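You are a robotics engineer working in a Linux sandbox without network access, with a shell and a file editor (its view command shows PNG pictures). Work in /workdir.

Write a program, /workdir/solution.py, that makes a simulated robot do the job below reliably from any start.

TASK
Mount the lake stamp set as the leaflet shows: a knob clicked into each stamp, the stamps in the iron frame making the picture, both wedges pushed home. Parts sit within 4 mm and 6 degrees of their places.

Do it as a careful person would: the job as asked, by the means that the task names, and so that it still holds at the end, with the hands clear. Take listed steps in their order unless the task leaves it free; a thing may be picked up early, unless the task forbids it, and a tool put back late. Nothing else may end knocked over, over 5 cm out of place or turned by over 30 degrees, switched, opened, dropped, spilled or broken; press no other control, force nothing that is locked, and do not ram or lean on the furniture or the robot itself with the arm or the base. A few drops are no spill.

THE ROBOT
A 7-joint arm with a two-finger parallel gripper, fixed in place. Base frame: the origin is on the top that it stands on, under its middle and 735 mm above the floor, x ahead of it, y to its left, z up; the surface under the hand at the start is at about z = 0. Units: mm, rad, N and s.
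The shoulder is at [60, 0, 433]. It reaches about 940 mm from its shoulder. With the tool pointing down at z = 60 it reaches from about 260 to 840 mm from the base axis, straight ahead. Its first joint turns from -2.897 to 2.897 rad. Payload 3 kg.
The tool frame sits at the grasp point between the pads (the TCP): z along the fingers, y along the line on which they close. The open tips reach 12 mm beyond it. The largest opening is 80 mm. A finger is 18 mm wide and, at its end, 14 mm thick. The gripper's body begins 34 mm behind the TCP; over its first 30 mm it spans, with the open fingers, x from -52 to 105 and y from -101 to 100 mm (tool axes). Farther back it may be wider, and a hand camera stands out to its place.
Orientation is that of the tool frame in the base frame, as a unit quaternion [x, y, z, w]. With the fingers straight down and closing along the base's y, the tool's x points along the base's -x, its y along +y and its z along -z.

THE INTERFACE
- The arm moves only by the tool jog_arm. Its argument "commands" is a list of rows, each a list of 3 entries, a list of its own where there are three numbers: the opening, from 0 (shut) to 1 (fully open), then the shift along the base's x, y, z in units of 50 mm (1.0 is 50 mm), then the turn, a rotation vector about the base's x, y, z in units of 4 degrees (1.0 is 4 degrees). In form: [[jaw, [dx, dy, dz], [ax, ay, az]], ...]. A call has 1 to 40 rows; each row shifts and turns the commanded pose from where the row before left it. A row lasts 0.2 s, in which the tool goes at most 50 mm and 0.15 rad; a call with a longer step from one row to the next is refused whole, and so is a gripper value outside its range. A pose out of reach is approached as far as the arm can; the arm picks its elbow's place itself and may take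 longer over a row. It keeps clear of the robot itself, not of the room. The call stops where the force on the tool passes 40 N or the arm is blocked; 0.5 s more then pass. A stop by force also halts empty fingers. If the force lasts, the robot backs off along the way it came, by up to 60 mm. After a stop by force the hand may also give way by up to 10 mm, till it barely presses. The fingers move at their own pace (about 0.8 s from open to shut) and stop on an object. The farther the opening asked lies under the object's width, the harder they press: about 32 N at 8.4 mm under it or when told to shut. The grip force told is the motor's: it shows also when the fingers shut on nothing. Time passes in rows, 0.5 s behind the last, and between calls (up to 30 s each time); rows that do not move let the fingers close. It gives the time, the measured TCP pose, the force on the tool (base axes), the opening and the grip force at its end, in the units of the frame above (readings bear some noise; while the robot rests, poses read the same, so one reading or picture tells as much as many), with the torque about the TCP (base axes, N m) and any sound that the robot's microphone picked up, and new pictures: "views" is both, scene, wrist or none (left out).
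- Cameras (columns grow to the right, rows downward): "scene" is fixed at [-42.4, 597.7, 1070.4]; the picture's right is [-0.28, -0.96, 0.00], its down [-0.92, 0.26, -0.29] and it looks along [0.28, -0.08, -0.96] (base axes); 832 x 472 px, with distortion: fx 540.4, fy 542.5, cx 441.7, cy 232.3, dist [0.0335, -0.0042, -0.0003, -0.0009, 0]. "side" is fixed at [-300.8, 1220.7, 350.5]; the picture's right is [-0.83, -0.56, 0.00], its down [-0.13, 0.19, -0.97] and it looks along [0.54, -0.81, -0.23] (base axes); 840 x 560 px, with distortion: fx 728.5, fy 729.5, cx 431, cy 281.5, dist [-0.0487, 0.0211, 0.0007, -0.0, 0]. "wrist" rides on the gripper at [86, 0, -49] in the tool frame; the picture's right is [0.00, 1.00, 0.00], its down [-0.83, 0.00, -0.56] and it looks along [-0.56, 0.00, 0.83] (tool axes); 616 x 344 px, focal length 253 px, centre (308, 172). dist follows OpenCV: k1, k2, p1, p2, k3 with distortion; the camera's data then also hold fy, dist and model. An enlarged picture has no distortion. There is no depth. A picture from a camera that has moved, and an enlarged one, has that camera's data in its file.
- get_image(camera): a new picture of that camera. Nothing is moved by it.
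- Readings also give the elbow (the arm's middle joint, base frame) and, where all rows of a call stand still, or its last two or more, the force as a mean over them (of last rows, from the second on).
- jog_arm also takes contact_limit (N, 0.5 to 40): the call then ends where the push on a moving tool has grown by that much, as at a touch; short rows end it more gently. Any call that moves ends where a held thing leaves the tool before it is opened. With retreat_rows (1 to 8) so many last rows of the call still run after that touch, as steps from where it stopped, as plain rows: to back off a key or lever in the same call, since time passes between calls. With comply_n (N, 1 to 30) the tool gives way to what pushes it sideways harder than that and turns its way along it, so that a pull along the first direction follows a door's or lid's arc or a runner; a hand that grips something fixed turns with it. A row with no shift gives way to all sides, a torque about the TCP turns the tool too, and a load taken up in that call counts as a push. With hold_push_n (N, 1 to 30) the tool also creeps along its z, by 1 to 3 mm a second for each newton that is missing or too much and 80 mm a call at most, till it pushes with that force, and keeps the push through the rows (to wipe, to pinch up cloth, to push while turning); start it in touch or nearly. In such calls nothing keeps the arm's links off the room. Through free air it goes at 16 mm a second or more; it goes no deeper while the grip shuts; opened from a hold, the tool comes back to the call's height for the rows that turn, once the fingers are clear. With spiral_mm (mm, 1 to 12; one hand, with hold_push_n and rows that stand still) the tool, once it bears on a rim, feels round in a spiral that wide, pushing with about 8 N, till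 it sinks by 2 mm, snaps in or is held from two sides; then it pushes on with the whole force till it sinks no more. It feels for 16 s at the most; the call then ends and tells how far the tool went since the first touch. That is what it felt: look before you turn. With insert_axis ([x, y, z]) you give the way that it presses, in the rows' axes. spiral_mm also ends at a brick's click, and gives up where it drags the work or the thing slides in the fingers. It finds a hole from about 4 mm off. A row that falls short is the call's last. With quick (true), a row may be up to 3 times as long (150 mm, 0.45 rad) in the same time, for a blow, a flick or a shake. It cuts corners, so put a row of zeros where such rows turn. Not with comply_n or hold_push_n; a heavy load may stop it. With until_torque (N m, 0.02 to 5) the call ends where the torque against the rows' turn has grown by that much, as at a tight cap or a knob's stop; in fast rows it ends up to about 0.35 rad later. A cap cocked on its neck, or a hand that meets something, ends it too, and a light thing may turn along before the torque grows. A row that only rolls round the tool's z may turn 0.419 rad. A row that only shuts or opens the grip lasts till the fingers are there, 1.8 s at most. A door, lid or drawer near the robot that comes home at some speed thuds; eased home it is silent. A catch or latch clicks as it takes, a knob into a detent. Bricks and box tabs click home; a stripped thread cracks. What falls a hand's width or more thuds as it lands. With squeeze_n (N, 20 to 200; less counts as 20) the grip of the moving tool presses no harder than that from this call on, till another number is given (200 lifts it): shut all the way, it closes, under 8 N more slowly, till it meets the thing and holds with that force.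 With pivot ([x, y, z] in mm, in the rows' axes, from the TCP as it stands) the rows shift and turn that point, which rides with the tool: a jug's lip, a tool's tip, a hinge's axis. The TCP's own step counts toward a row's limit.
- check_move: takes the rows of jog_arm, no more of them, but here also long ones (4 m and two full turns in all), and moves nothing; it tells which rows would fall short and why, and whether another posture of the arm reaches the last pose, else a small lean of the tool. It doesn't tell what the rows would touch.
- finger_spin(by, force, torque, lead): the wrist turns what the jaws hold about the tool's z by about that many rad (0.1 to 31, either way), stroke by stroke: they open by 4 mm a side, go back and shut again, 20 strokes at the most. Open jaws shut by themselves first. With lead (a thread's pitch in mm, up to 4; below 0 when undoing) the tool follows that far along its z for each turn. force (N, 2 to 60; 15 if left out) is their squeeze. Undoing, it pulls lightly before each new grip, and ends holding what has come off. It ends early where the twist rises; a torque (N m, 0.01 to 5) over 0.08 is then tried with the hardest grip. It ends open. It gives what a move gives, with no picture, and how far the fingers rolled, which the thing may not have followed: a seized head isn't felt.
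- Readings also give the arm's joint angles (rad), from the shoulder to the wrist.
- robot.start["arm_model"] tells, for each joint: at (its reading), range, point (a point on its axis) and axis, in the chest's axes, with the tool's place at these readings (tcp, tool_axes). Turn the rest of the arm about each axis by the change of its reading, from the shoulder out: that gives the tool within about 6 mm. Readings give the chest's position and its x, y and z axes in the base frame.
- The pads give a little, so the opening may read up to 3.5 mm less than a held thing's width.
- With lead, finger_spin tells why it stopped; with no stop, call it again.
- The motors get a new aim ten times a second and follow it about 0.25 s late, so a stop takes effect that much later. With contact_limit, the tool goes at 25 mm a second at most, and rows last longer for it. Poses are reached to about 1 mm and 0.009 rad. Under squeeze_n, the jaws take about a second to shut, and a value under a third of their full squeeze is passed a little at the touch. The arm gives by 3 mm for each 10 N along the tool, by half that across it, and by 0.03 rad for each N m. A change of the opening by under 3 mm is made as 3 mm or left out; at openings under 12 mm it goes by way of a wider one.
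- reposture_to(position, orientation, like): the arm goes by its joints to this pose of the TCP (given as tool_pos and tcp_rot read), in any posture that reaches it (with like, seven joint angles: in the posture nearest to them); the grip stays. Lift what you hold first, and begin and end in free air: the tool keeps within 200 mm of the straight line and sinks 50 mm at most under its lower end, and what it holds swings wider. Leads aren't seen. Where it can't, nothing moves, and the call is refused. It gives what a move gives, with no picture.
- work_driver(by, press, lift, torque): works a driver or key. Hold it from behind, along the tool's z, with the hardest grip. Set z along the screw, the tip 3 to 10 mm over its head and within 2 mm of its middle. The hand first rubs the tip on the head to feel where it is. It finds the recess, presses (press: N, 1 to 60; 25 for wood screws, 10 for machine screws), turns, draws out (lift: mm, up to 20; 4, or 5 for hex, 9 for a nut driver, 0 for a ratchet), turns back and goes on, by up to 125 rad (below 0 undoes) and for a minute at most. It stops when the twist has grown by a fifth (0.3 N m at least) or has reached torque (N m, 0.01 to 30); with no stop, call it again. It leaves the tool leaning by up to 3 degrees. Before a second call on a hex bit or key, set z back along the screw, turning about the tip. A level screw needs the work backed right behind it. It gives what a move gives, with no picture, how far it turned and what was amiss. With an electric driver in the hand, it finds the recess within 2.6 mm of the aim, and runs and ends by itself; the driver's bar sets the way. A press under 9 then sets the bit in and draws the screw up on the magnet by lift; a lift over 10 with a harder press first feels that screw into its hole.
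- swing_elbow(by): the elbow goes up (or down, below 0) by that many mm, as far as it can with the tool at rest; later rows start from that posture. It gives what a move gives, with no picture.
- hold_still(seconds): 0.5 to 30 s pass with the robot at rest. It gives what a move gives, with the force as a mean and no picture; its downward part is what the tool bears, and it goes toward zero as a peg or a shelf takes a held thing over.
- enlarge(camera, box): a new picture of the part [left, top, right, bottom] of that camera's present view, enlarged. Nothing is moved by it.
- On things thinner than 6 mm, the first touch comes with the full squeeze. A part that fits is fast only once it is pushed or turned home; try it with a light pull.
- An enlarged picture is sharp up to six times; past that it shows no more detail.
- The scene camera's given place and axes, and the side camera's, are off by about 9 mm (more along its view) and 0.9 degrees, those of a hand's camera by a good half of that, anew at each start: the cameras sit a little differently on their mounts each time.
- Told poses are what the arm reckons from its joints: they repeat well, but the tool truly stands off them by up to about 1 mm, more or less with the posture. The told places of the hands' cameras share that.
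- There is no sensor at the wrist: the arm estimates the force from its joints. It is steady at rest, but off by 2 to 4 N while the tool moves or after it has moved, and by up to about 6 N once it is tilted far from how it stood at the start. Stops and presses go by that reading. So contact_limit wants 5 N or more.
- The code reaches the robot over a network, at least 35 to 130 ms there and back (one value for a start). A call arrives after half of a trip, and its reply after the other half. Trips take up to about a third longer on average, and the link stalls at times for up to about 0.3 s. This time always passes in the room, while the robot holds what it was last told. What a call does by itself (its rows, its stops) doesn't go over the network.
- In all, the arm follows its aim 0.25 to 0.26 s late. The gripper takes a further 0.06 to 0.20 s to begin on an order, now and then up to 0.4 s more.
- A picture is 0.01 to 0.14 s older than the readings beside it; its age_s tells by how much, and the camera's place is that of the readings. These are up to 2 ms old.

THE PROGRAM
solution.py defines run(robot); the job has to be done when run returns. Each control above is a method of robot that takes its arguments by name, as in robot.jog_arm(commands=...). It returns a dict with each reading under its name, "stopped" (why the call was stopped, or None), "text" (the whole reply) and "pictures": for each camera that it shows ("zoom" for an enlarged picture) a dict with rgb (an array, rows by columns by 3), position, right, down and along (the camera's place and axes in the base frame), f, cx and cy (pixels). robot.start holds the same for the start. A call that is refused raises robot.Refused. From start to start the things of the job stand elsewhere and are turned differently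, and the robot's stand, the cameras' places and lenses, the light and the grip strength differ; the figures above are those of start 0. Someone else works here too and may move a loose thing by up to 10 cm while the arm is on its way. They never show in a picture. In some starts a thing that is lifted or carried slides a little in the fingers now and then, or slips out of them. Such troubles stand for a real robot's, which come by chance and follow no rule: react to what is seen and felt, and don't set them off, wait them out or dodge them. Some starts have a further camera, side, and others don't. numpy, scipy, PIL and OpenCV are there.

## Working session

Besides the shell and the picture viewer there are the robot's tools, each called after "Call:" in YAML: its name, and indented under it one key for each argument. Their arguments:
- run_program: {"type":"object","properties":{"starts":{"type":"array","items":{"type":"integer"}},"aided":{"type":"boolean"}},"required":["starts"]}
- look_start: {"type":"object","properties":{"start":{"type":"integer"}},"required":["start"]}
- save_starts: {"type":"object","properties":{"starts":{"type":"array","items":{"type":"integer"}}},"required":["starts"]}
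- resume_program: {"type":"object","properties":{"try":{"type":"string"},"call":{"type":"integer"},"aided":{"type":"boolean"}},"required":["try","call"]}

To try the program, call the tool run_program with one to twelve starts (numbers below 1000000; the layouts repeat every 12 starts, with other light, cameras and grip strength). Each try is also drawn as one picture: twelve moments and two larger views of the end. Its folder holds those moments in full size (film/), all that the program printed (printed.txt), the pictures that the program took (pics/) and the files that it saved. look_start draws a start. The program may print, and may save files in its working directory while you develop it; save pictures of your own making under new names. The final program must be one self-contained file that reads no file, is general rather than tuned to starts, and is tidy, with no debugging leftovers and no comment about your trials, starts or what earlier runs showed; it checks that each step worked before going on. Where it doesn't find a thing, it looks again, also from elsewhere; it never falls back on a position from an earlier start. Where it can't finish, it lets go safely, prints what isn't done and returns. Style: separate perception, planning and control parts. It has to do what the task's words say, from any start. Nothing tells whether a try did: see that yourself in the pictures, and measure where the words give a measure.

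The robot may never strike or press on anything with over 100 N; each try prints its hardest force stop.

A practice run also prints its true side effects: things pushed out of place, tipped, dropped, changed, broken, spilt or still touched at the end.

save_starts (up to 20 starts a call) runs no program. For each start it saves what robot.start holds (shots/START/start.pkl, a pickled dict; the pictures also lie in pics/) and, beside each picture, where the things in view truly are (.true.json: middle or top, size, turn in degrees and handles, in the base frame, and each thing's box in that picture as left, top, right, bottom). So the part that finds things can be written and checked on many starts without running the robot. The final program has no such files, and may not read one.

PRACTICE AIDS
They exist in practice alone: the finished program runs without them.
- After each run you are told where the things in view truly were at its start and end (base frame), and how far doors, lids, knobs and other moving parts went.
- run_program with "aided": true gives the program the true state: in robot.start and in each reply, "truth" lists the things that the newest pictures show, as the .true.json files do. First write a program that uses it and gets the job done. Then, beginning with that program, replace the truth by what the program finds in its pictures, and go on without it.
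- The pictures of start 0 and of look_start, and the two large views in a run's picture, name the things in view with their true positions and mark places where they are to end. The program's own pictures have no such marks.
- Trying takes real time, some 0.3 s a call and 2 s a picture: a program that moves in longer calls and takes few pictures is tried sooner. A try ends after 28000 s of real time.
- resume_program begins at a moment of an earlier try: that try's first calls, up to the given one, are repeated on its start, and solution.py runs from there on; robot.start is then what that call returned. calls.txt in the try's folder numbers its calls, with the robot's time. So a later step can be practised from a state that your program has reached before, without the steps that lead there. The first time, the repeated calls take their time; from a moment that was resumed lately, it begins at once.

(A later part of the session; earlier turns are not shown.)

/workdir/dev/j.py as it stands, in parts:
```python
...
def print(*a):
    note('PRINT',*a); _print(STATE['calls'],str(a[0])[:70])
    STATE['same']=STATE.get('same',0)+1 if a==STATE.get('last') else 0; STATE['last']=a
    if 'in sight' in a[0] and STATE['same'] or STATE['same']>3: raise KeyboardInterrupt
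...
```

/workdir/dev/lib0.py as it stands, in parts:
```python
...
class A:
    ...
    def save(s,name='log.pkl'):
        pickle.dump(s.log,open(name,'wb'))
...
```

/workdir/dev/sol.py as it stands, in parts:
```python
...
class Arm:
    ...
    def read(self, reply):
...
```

View /tmp/end0.png

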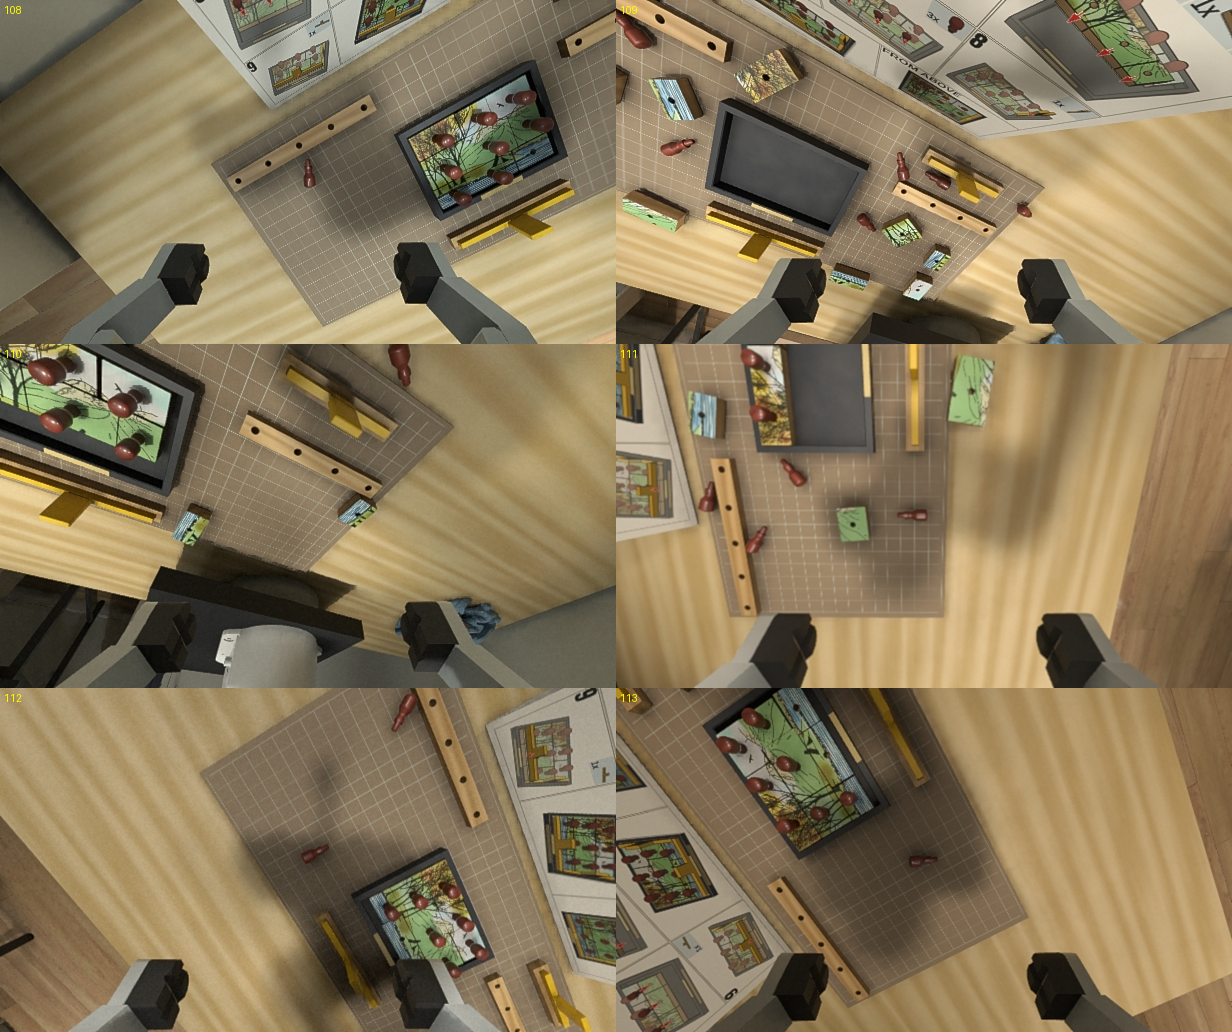

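View /tmp/end1.png

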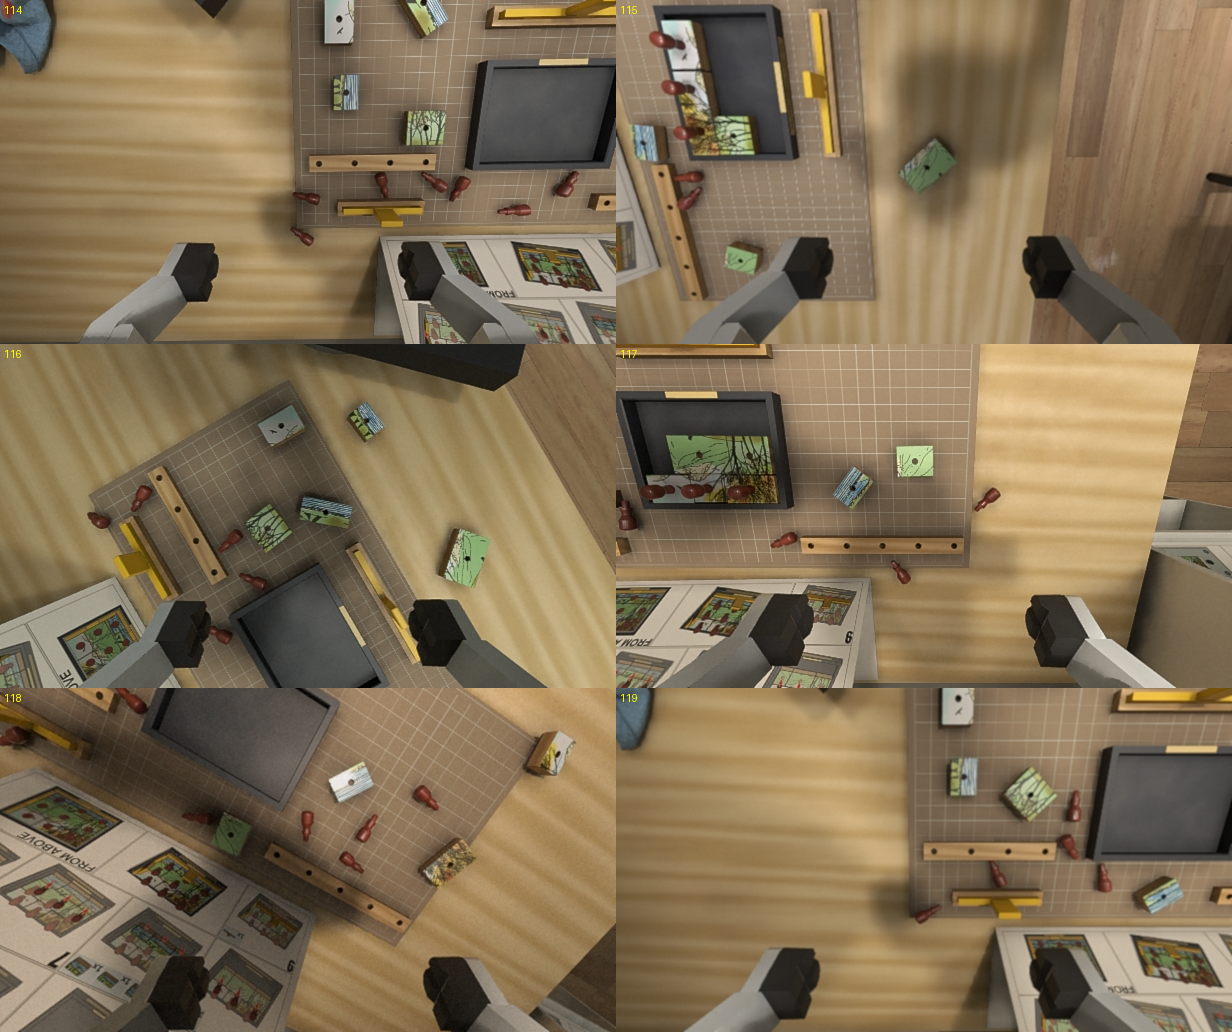

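View /tmp/endf0.png

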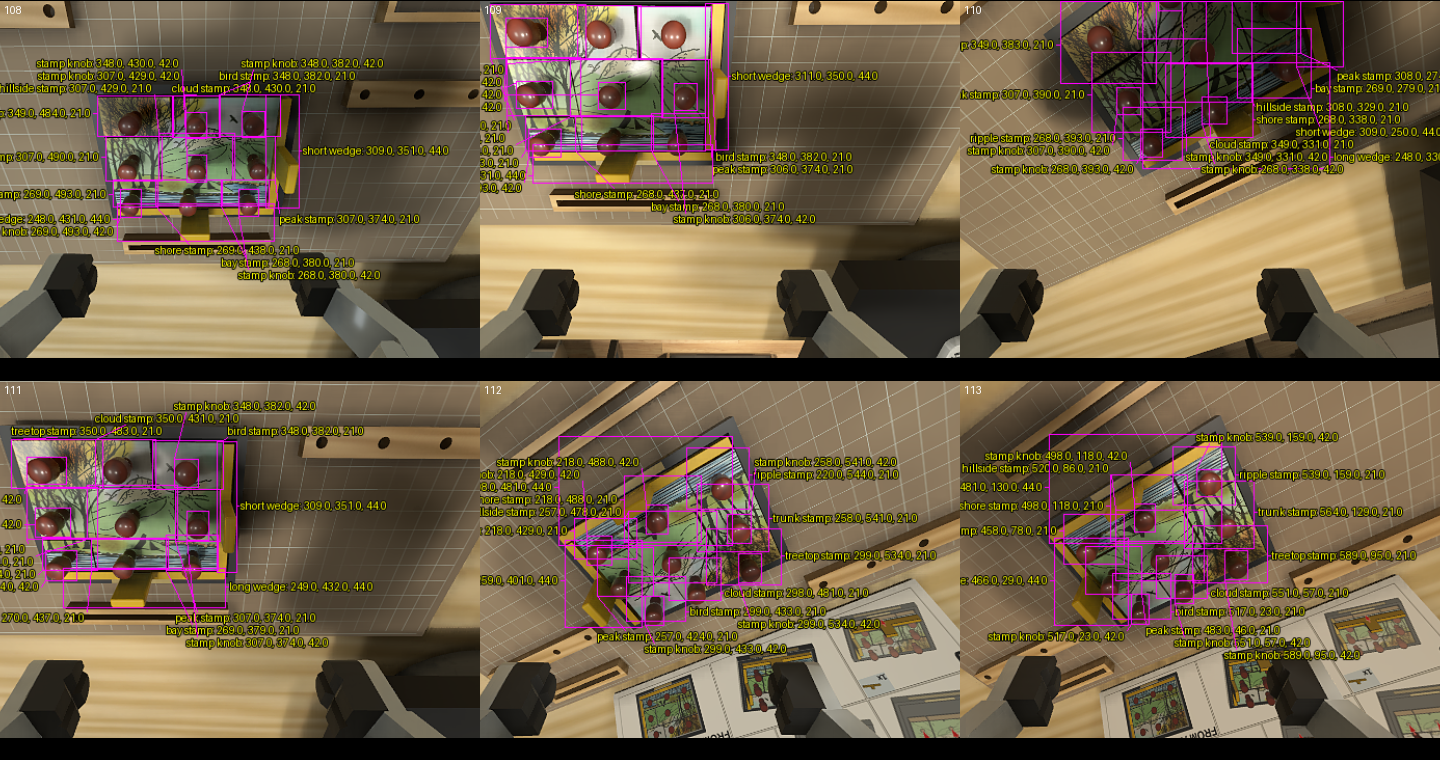

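View /tmp/endf1.png

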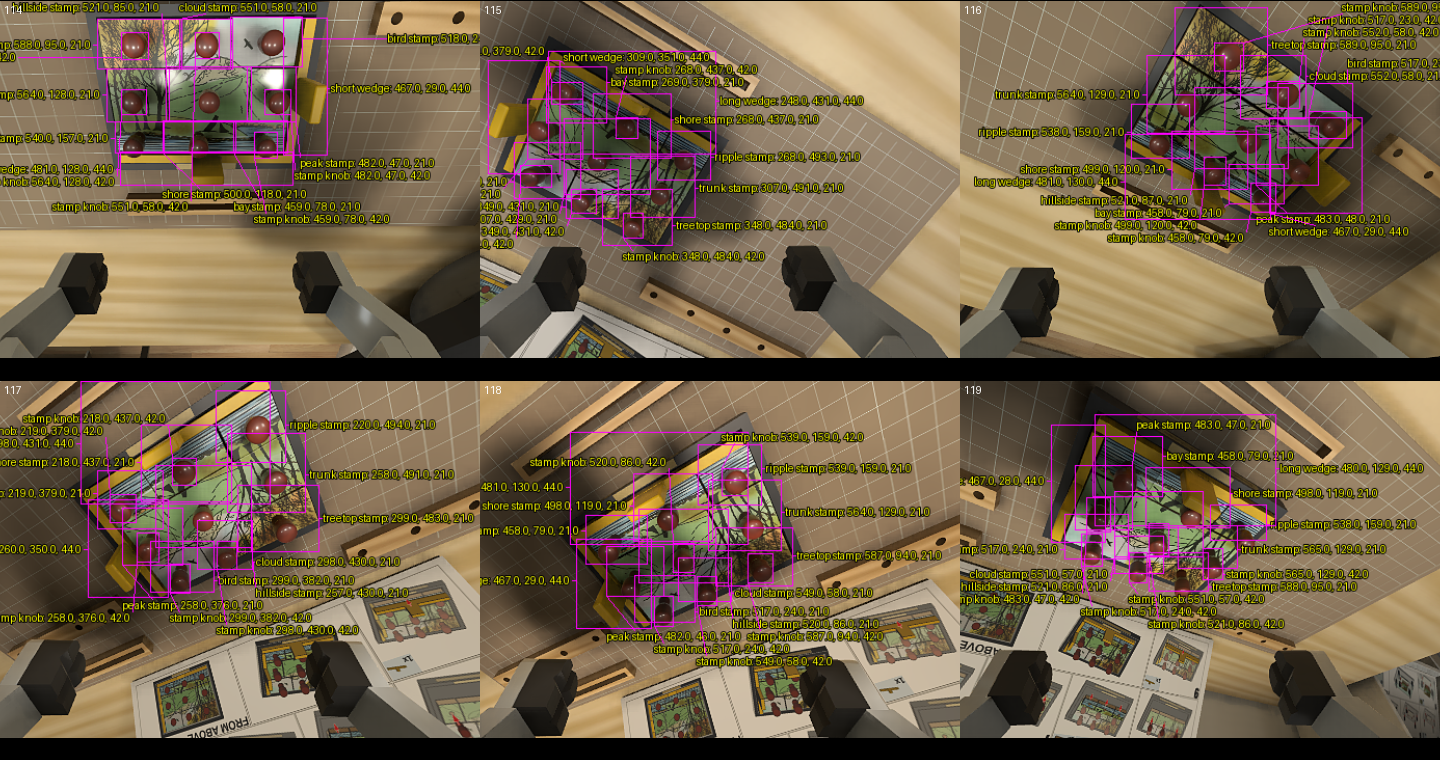

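```bash
cd /workdir; python3 -c "
from PIL import Image, ImageDraw
import glob
ds=sorted(glob.glob('runs/053_start*'))
W,H=616,344
for k in range(2):
    out=Image.new('RGB',(W*2,H*3))
    for i,d in enumerate(ds[6*k:6*k+6]):
        fs=sorted(glob.glob(d+'/pics/*.png'), key=lambda f:int(f.split('/')[-1].split('_')[0]))
        f=fs[-1]
        im=Image.open(f).convert('RGB')
        print(f, im.size, open(d+'/calls.txt').read().splitlines()[-2:])
        im.thumbnail((W,H))
        ImageDraw.Draw(im).text((4,4),d[-3:],fill=(255,255,0))
        out.paste(im,((i%2)*W,(i//2)*H))
    out.save('/tmp/endz%d.png'%k)
"
```

```text
runs/053_start108/pics/1109_zoom.png (616, 344) ['1046 1828.4 s enlarge', '1047 1831.8 s jog_arm']
runs/053_start109/pics/1062_zoom.png (616, 344) ['1000 1820.6 s enlarge', '1001 1822.2 s jog_arm']
runs/053_start110/pics/1077_zoom.png (616, 344) ['1011 1904.9 s enlarge', '1012 1906.6 s jog_arm']
runs/053_start111/pics/1185_zoom.png (616, 344) ['1120 2105.1 s enlarge', '1121 2107.2 s jog_arm']
runs/053_start112/pics/1111_zoom.png (616, 344) ['1048 1867.2 s enlarge', '1049 1870.1 s jog_arm']
runs/053_start113/pics/1151_zoom.png (616, 344) ['1087 2071.0 s enlarge', '1088 2074.8 s jog_arm']
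runs/053_start114/pics/1071_zoom.png (616, 344) ['1009 1871.5 s enlarge', '1010 1873.2 s jog_arm']
runs/053_start115/pics/1129_zoom.png (616, 344) ['1064 1870.8 s enlarge', '1065 1872.6 s jog_arm']
runs/053_start116/pics/1075_zoom.png (616, 344) ['1012 1982.0 s enlarge', '1013 1983.7 s jog_arm']
runs/053_start117/pics/1076_zoom.png (616, 344) ['1014 1820.8 s enlarge', '1015 1822.5 s jog_arm']
runs/053_start118/pics/1047_zoom.png (616, 344) ['984 1847.3 s enlarge', '985 1850.6 s jog_arm']
runs/053_start119/pics/1008_zoom.png (616, 344) ['946 1741.2 s enlarge', '947 1745.4 s jog_arm']
```

View /tmp/endz0.png

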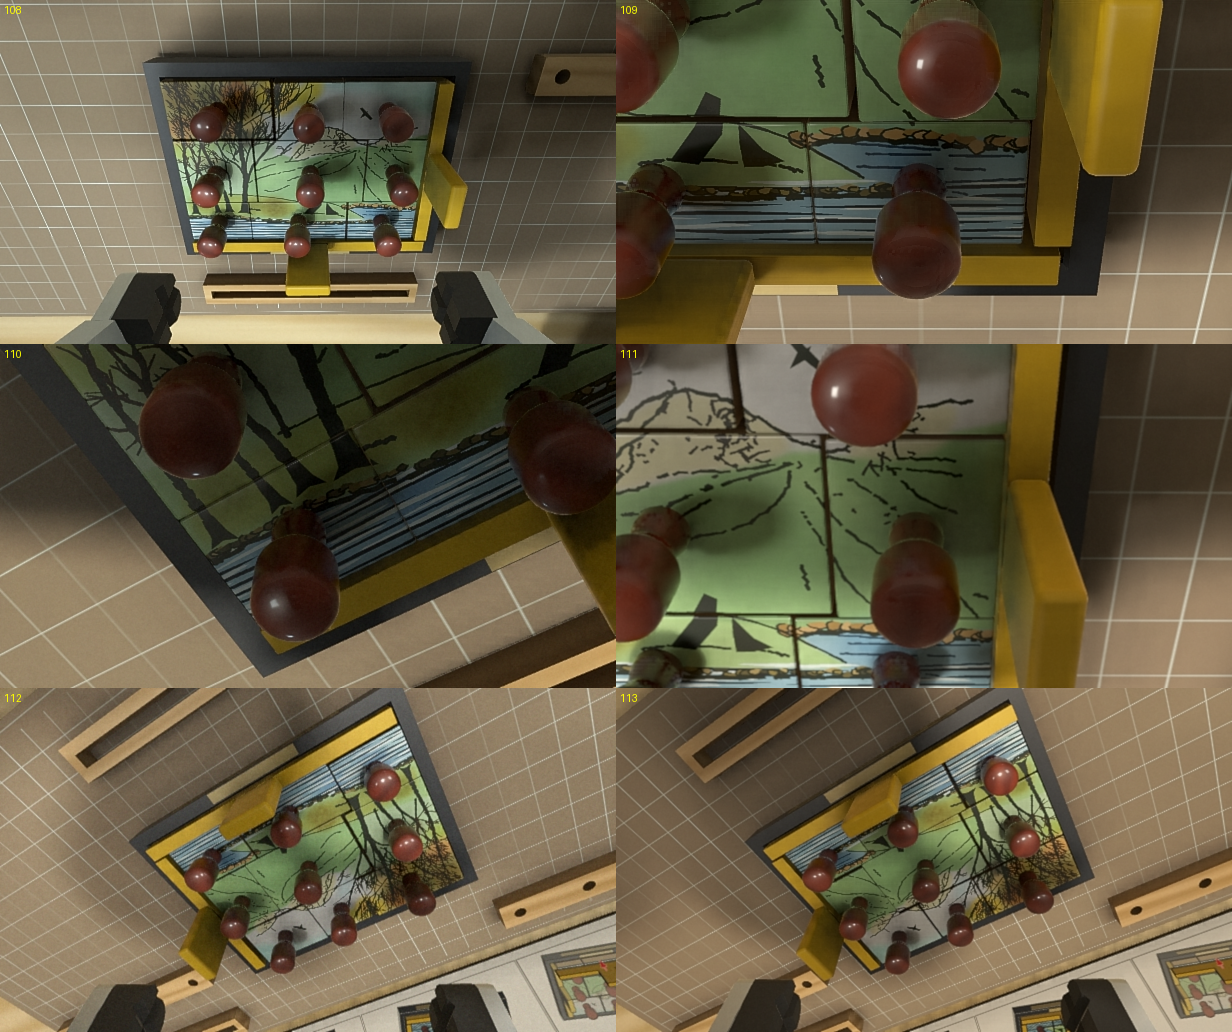

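View /tmp/endz1.png

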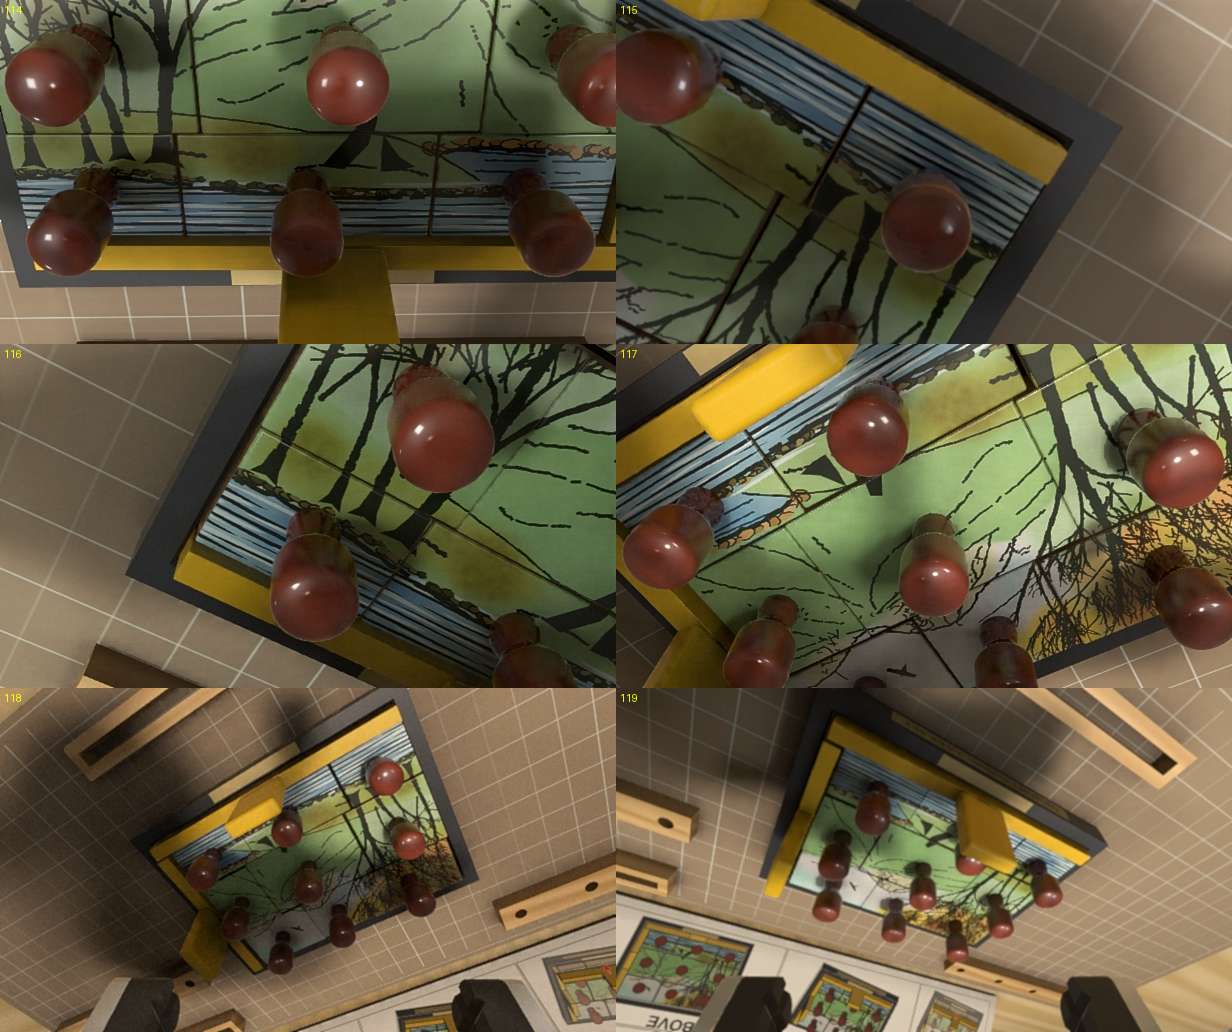

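```bash
cd /workdir; for d in runs/053_start*; do echo "== $d"; cat $d/printed.txt | cut -c1-160; done
```

```text
== runs/053_start108
treetop stamp: the part has slipped out of the fingers
peak knob: the part has slipped out of the fingers
bay knob: the part has slipped out of the fingers
The stamp set is mounted.
== runs/053_start109
The stamp set is mounted.
== runs/053_start110
ripple stamp: the ripple stamp is not where it was
The stamp set is mounted.
== runs/053_start111
bird knob: the part has slipped out of the fingers
The stamp set is mounted.
== runs/053_start112
cloud stamp: the cloud stamp is not where it was
trunk knob: the part has slipped out of the fingers
shore knob: the part has slipped out of the fingers
The stamp set is mounted.
== runs/053_start113
treetop stamp: the part has slipped out of the fingers
trunk knob: the part has slipped out of the fingers
shore knob: the part has slipped out of the fingers
bay knob: the fingers have missed the knob
The stamp set is mounted.
== runs/053_start114
hillside stamp: the fingers have missed the hillside stamp
The stamp set is mounted.
== runs/053_start115
hillside stamp: the part has slipped out of the fingers
The stamp set is mounted.
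== runs/053_start116
The stamp set is mounted.
== runs/053_start117
peak stamp: the peak stamp is not where it was
The stamp set is mounted.
== runs/053_start118
The stamp set is mounted.
== runs/053_start119
The stamp set is mounted.
```

```bash
cd /workdir; python3 -c "
from PIL import Image, ImageDraw
import glob, numpy as np
W,H=616,344
d='runs/053_start110'
fs=sorted(glob.glob(d+'/pics/*.png'), key=lambda f:int(f.split('/')[-1].split('_')[0]))[-6:]
out=Image.new('RGB',(W*2,H*3))
for i,f in enumerate(fs):
    a=np.asarray(Image.open(f).convert('RGB'))/255.
    im=Image.fromarray((a**0.6*255).astype('uint8')); im.thumbnail((W,H))
    ImageDraw.Draw(im).text((4,4),f.split('/')[-1],fill=(255,255,0))
    out.paste(im,((i%2)*W,(i//2)*H))
out.save('/tmp/e110.png')
"
```

```text
(no output)
```

View /tmp/e110.png

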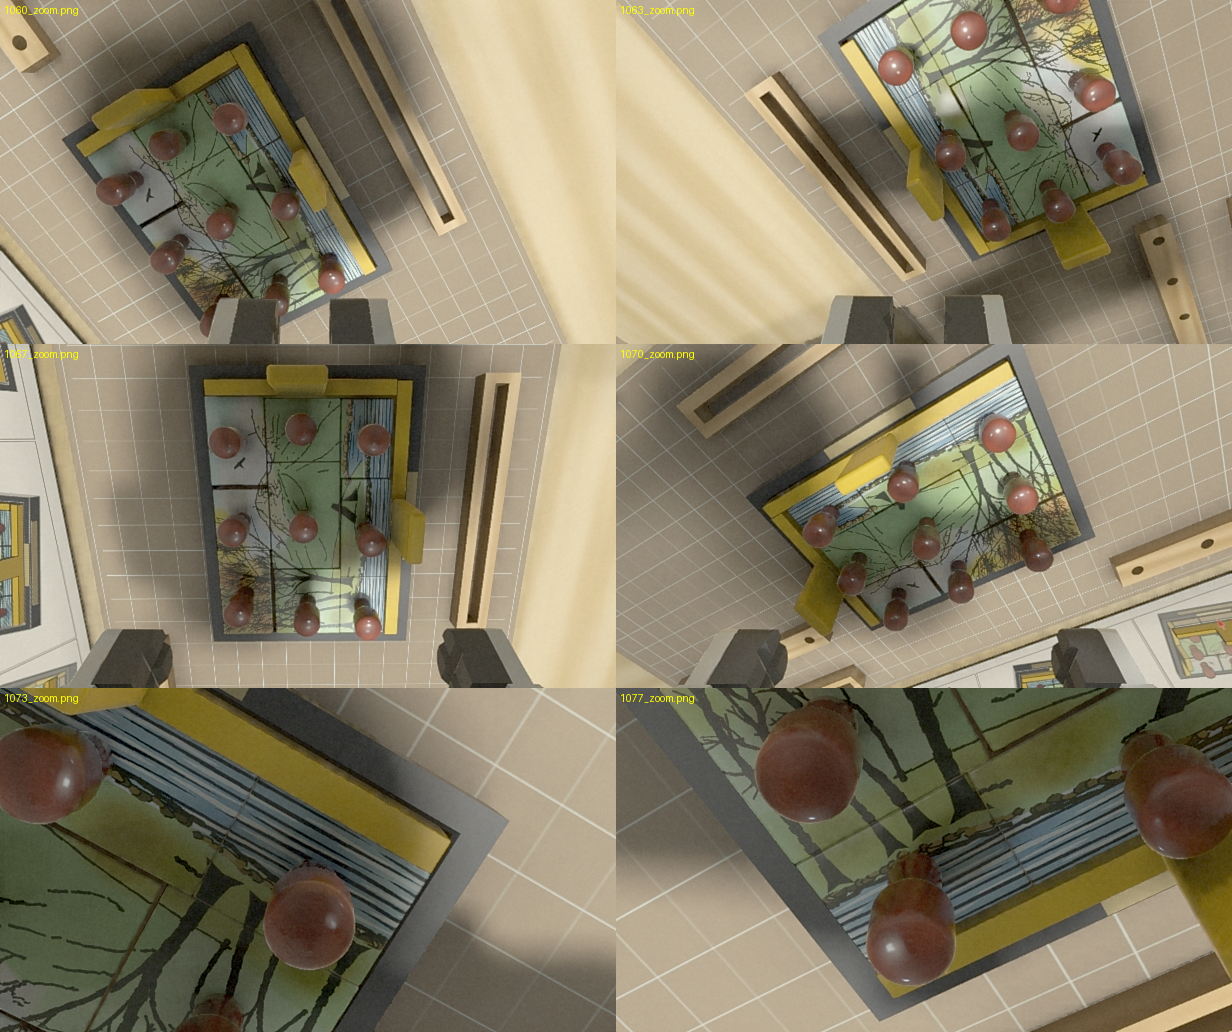

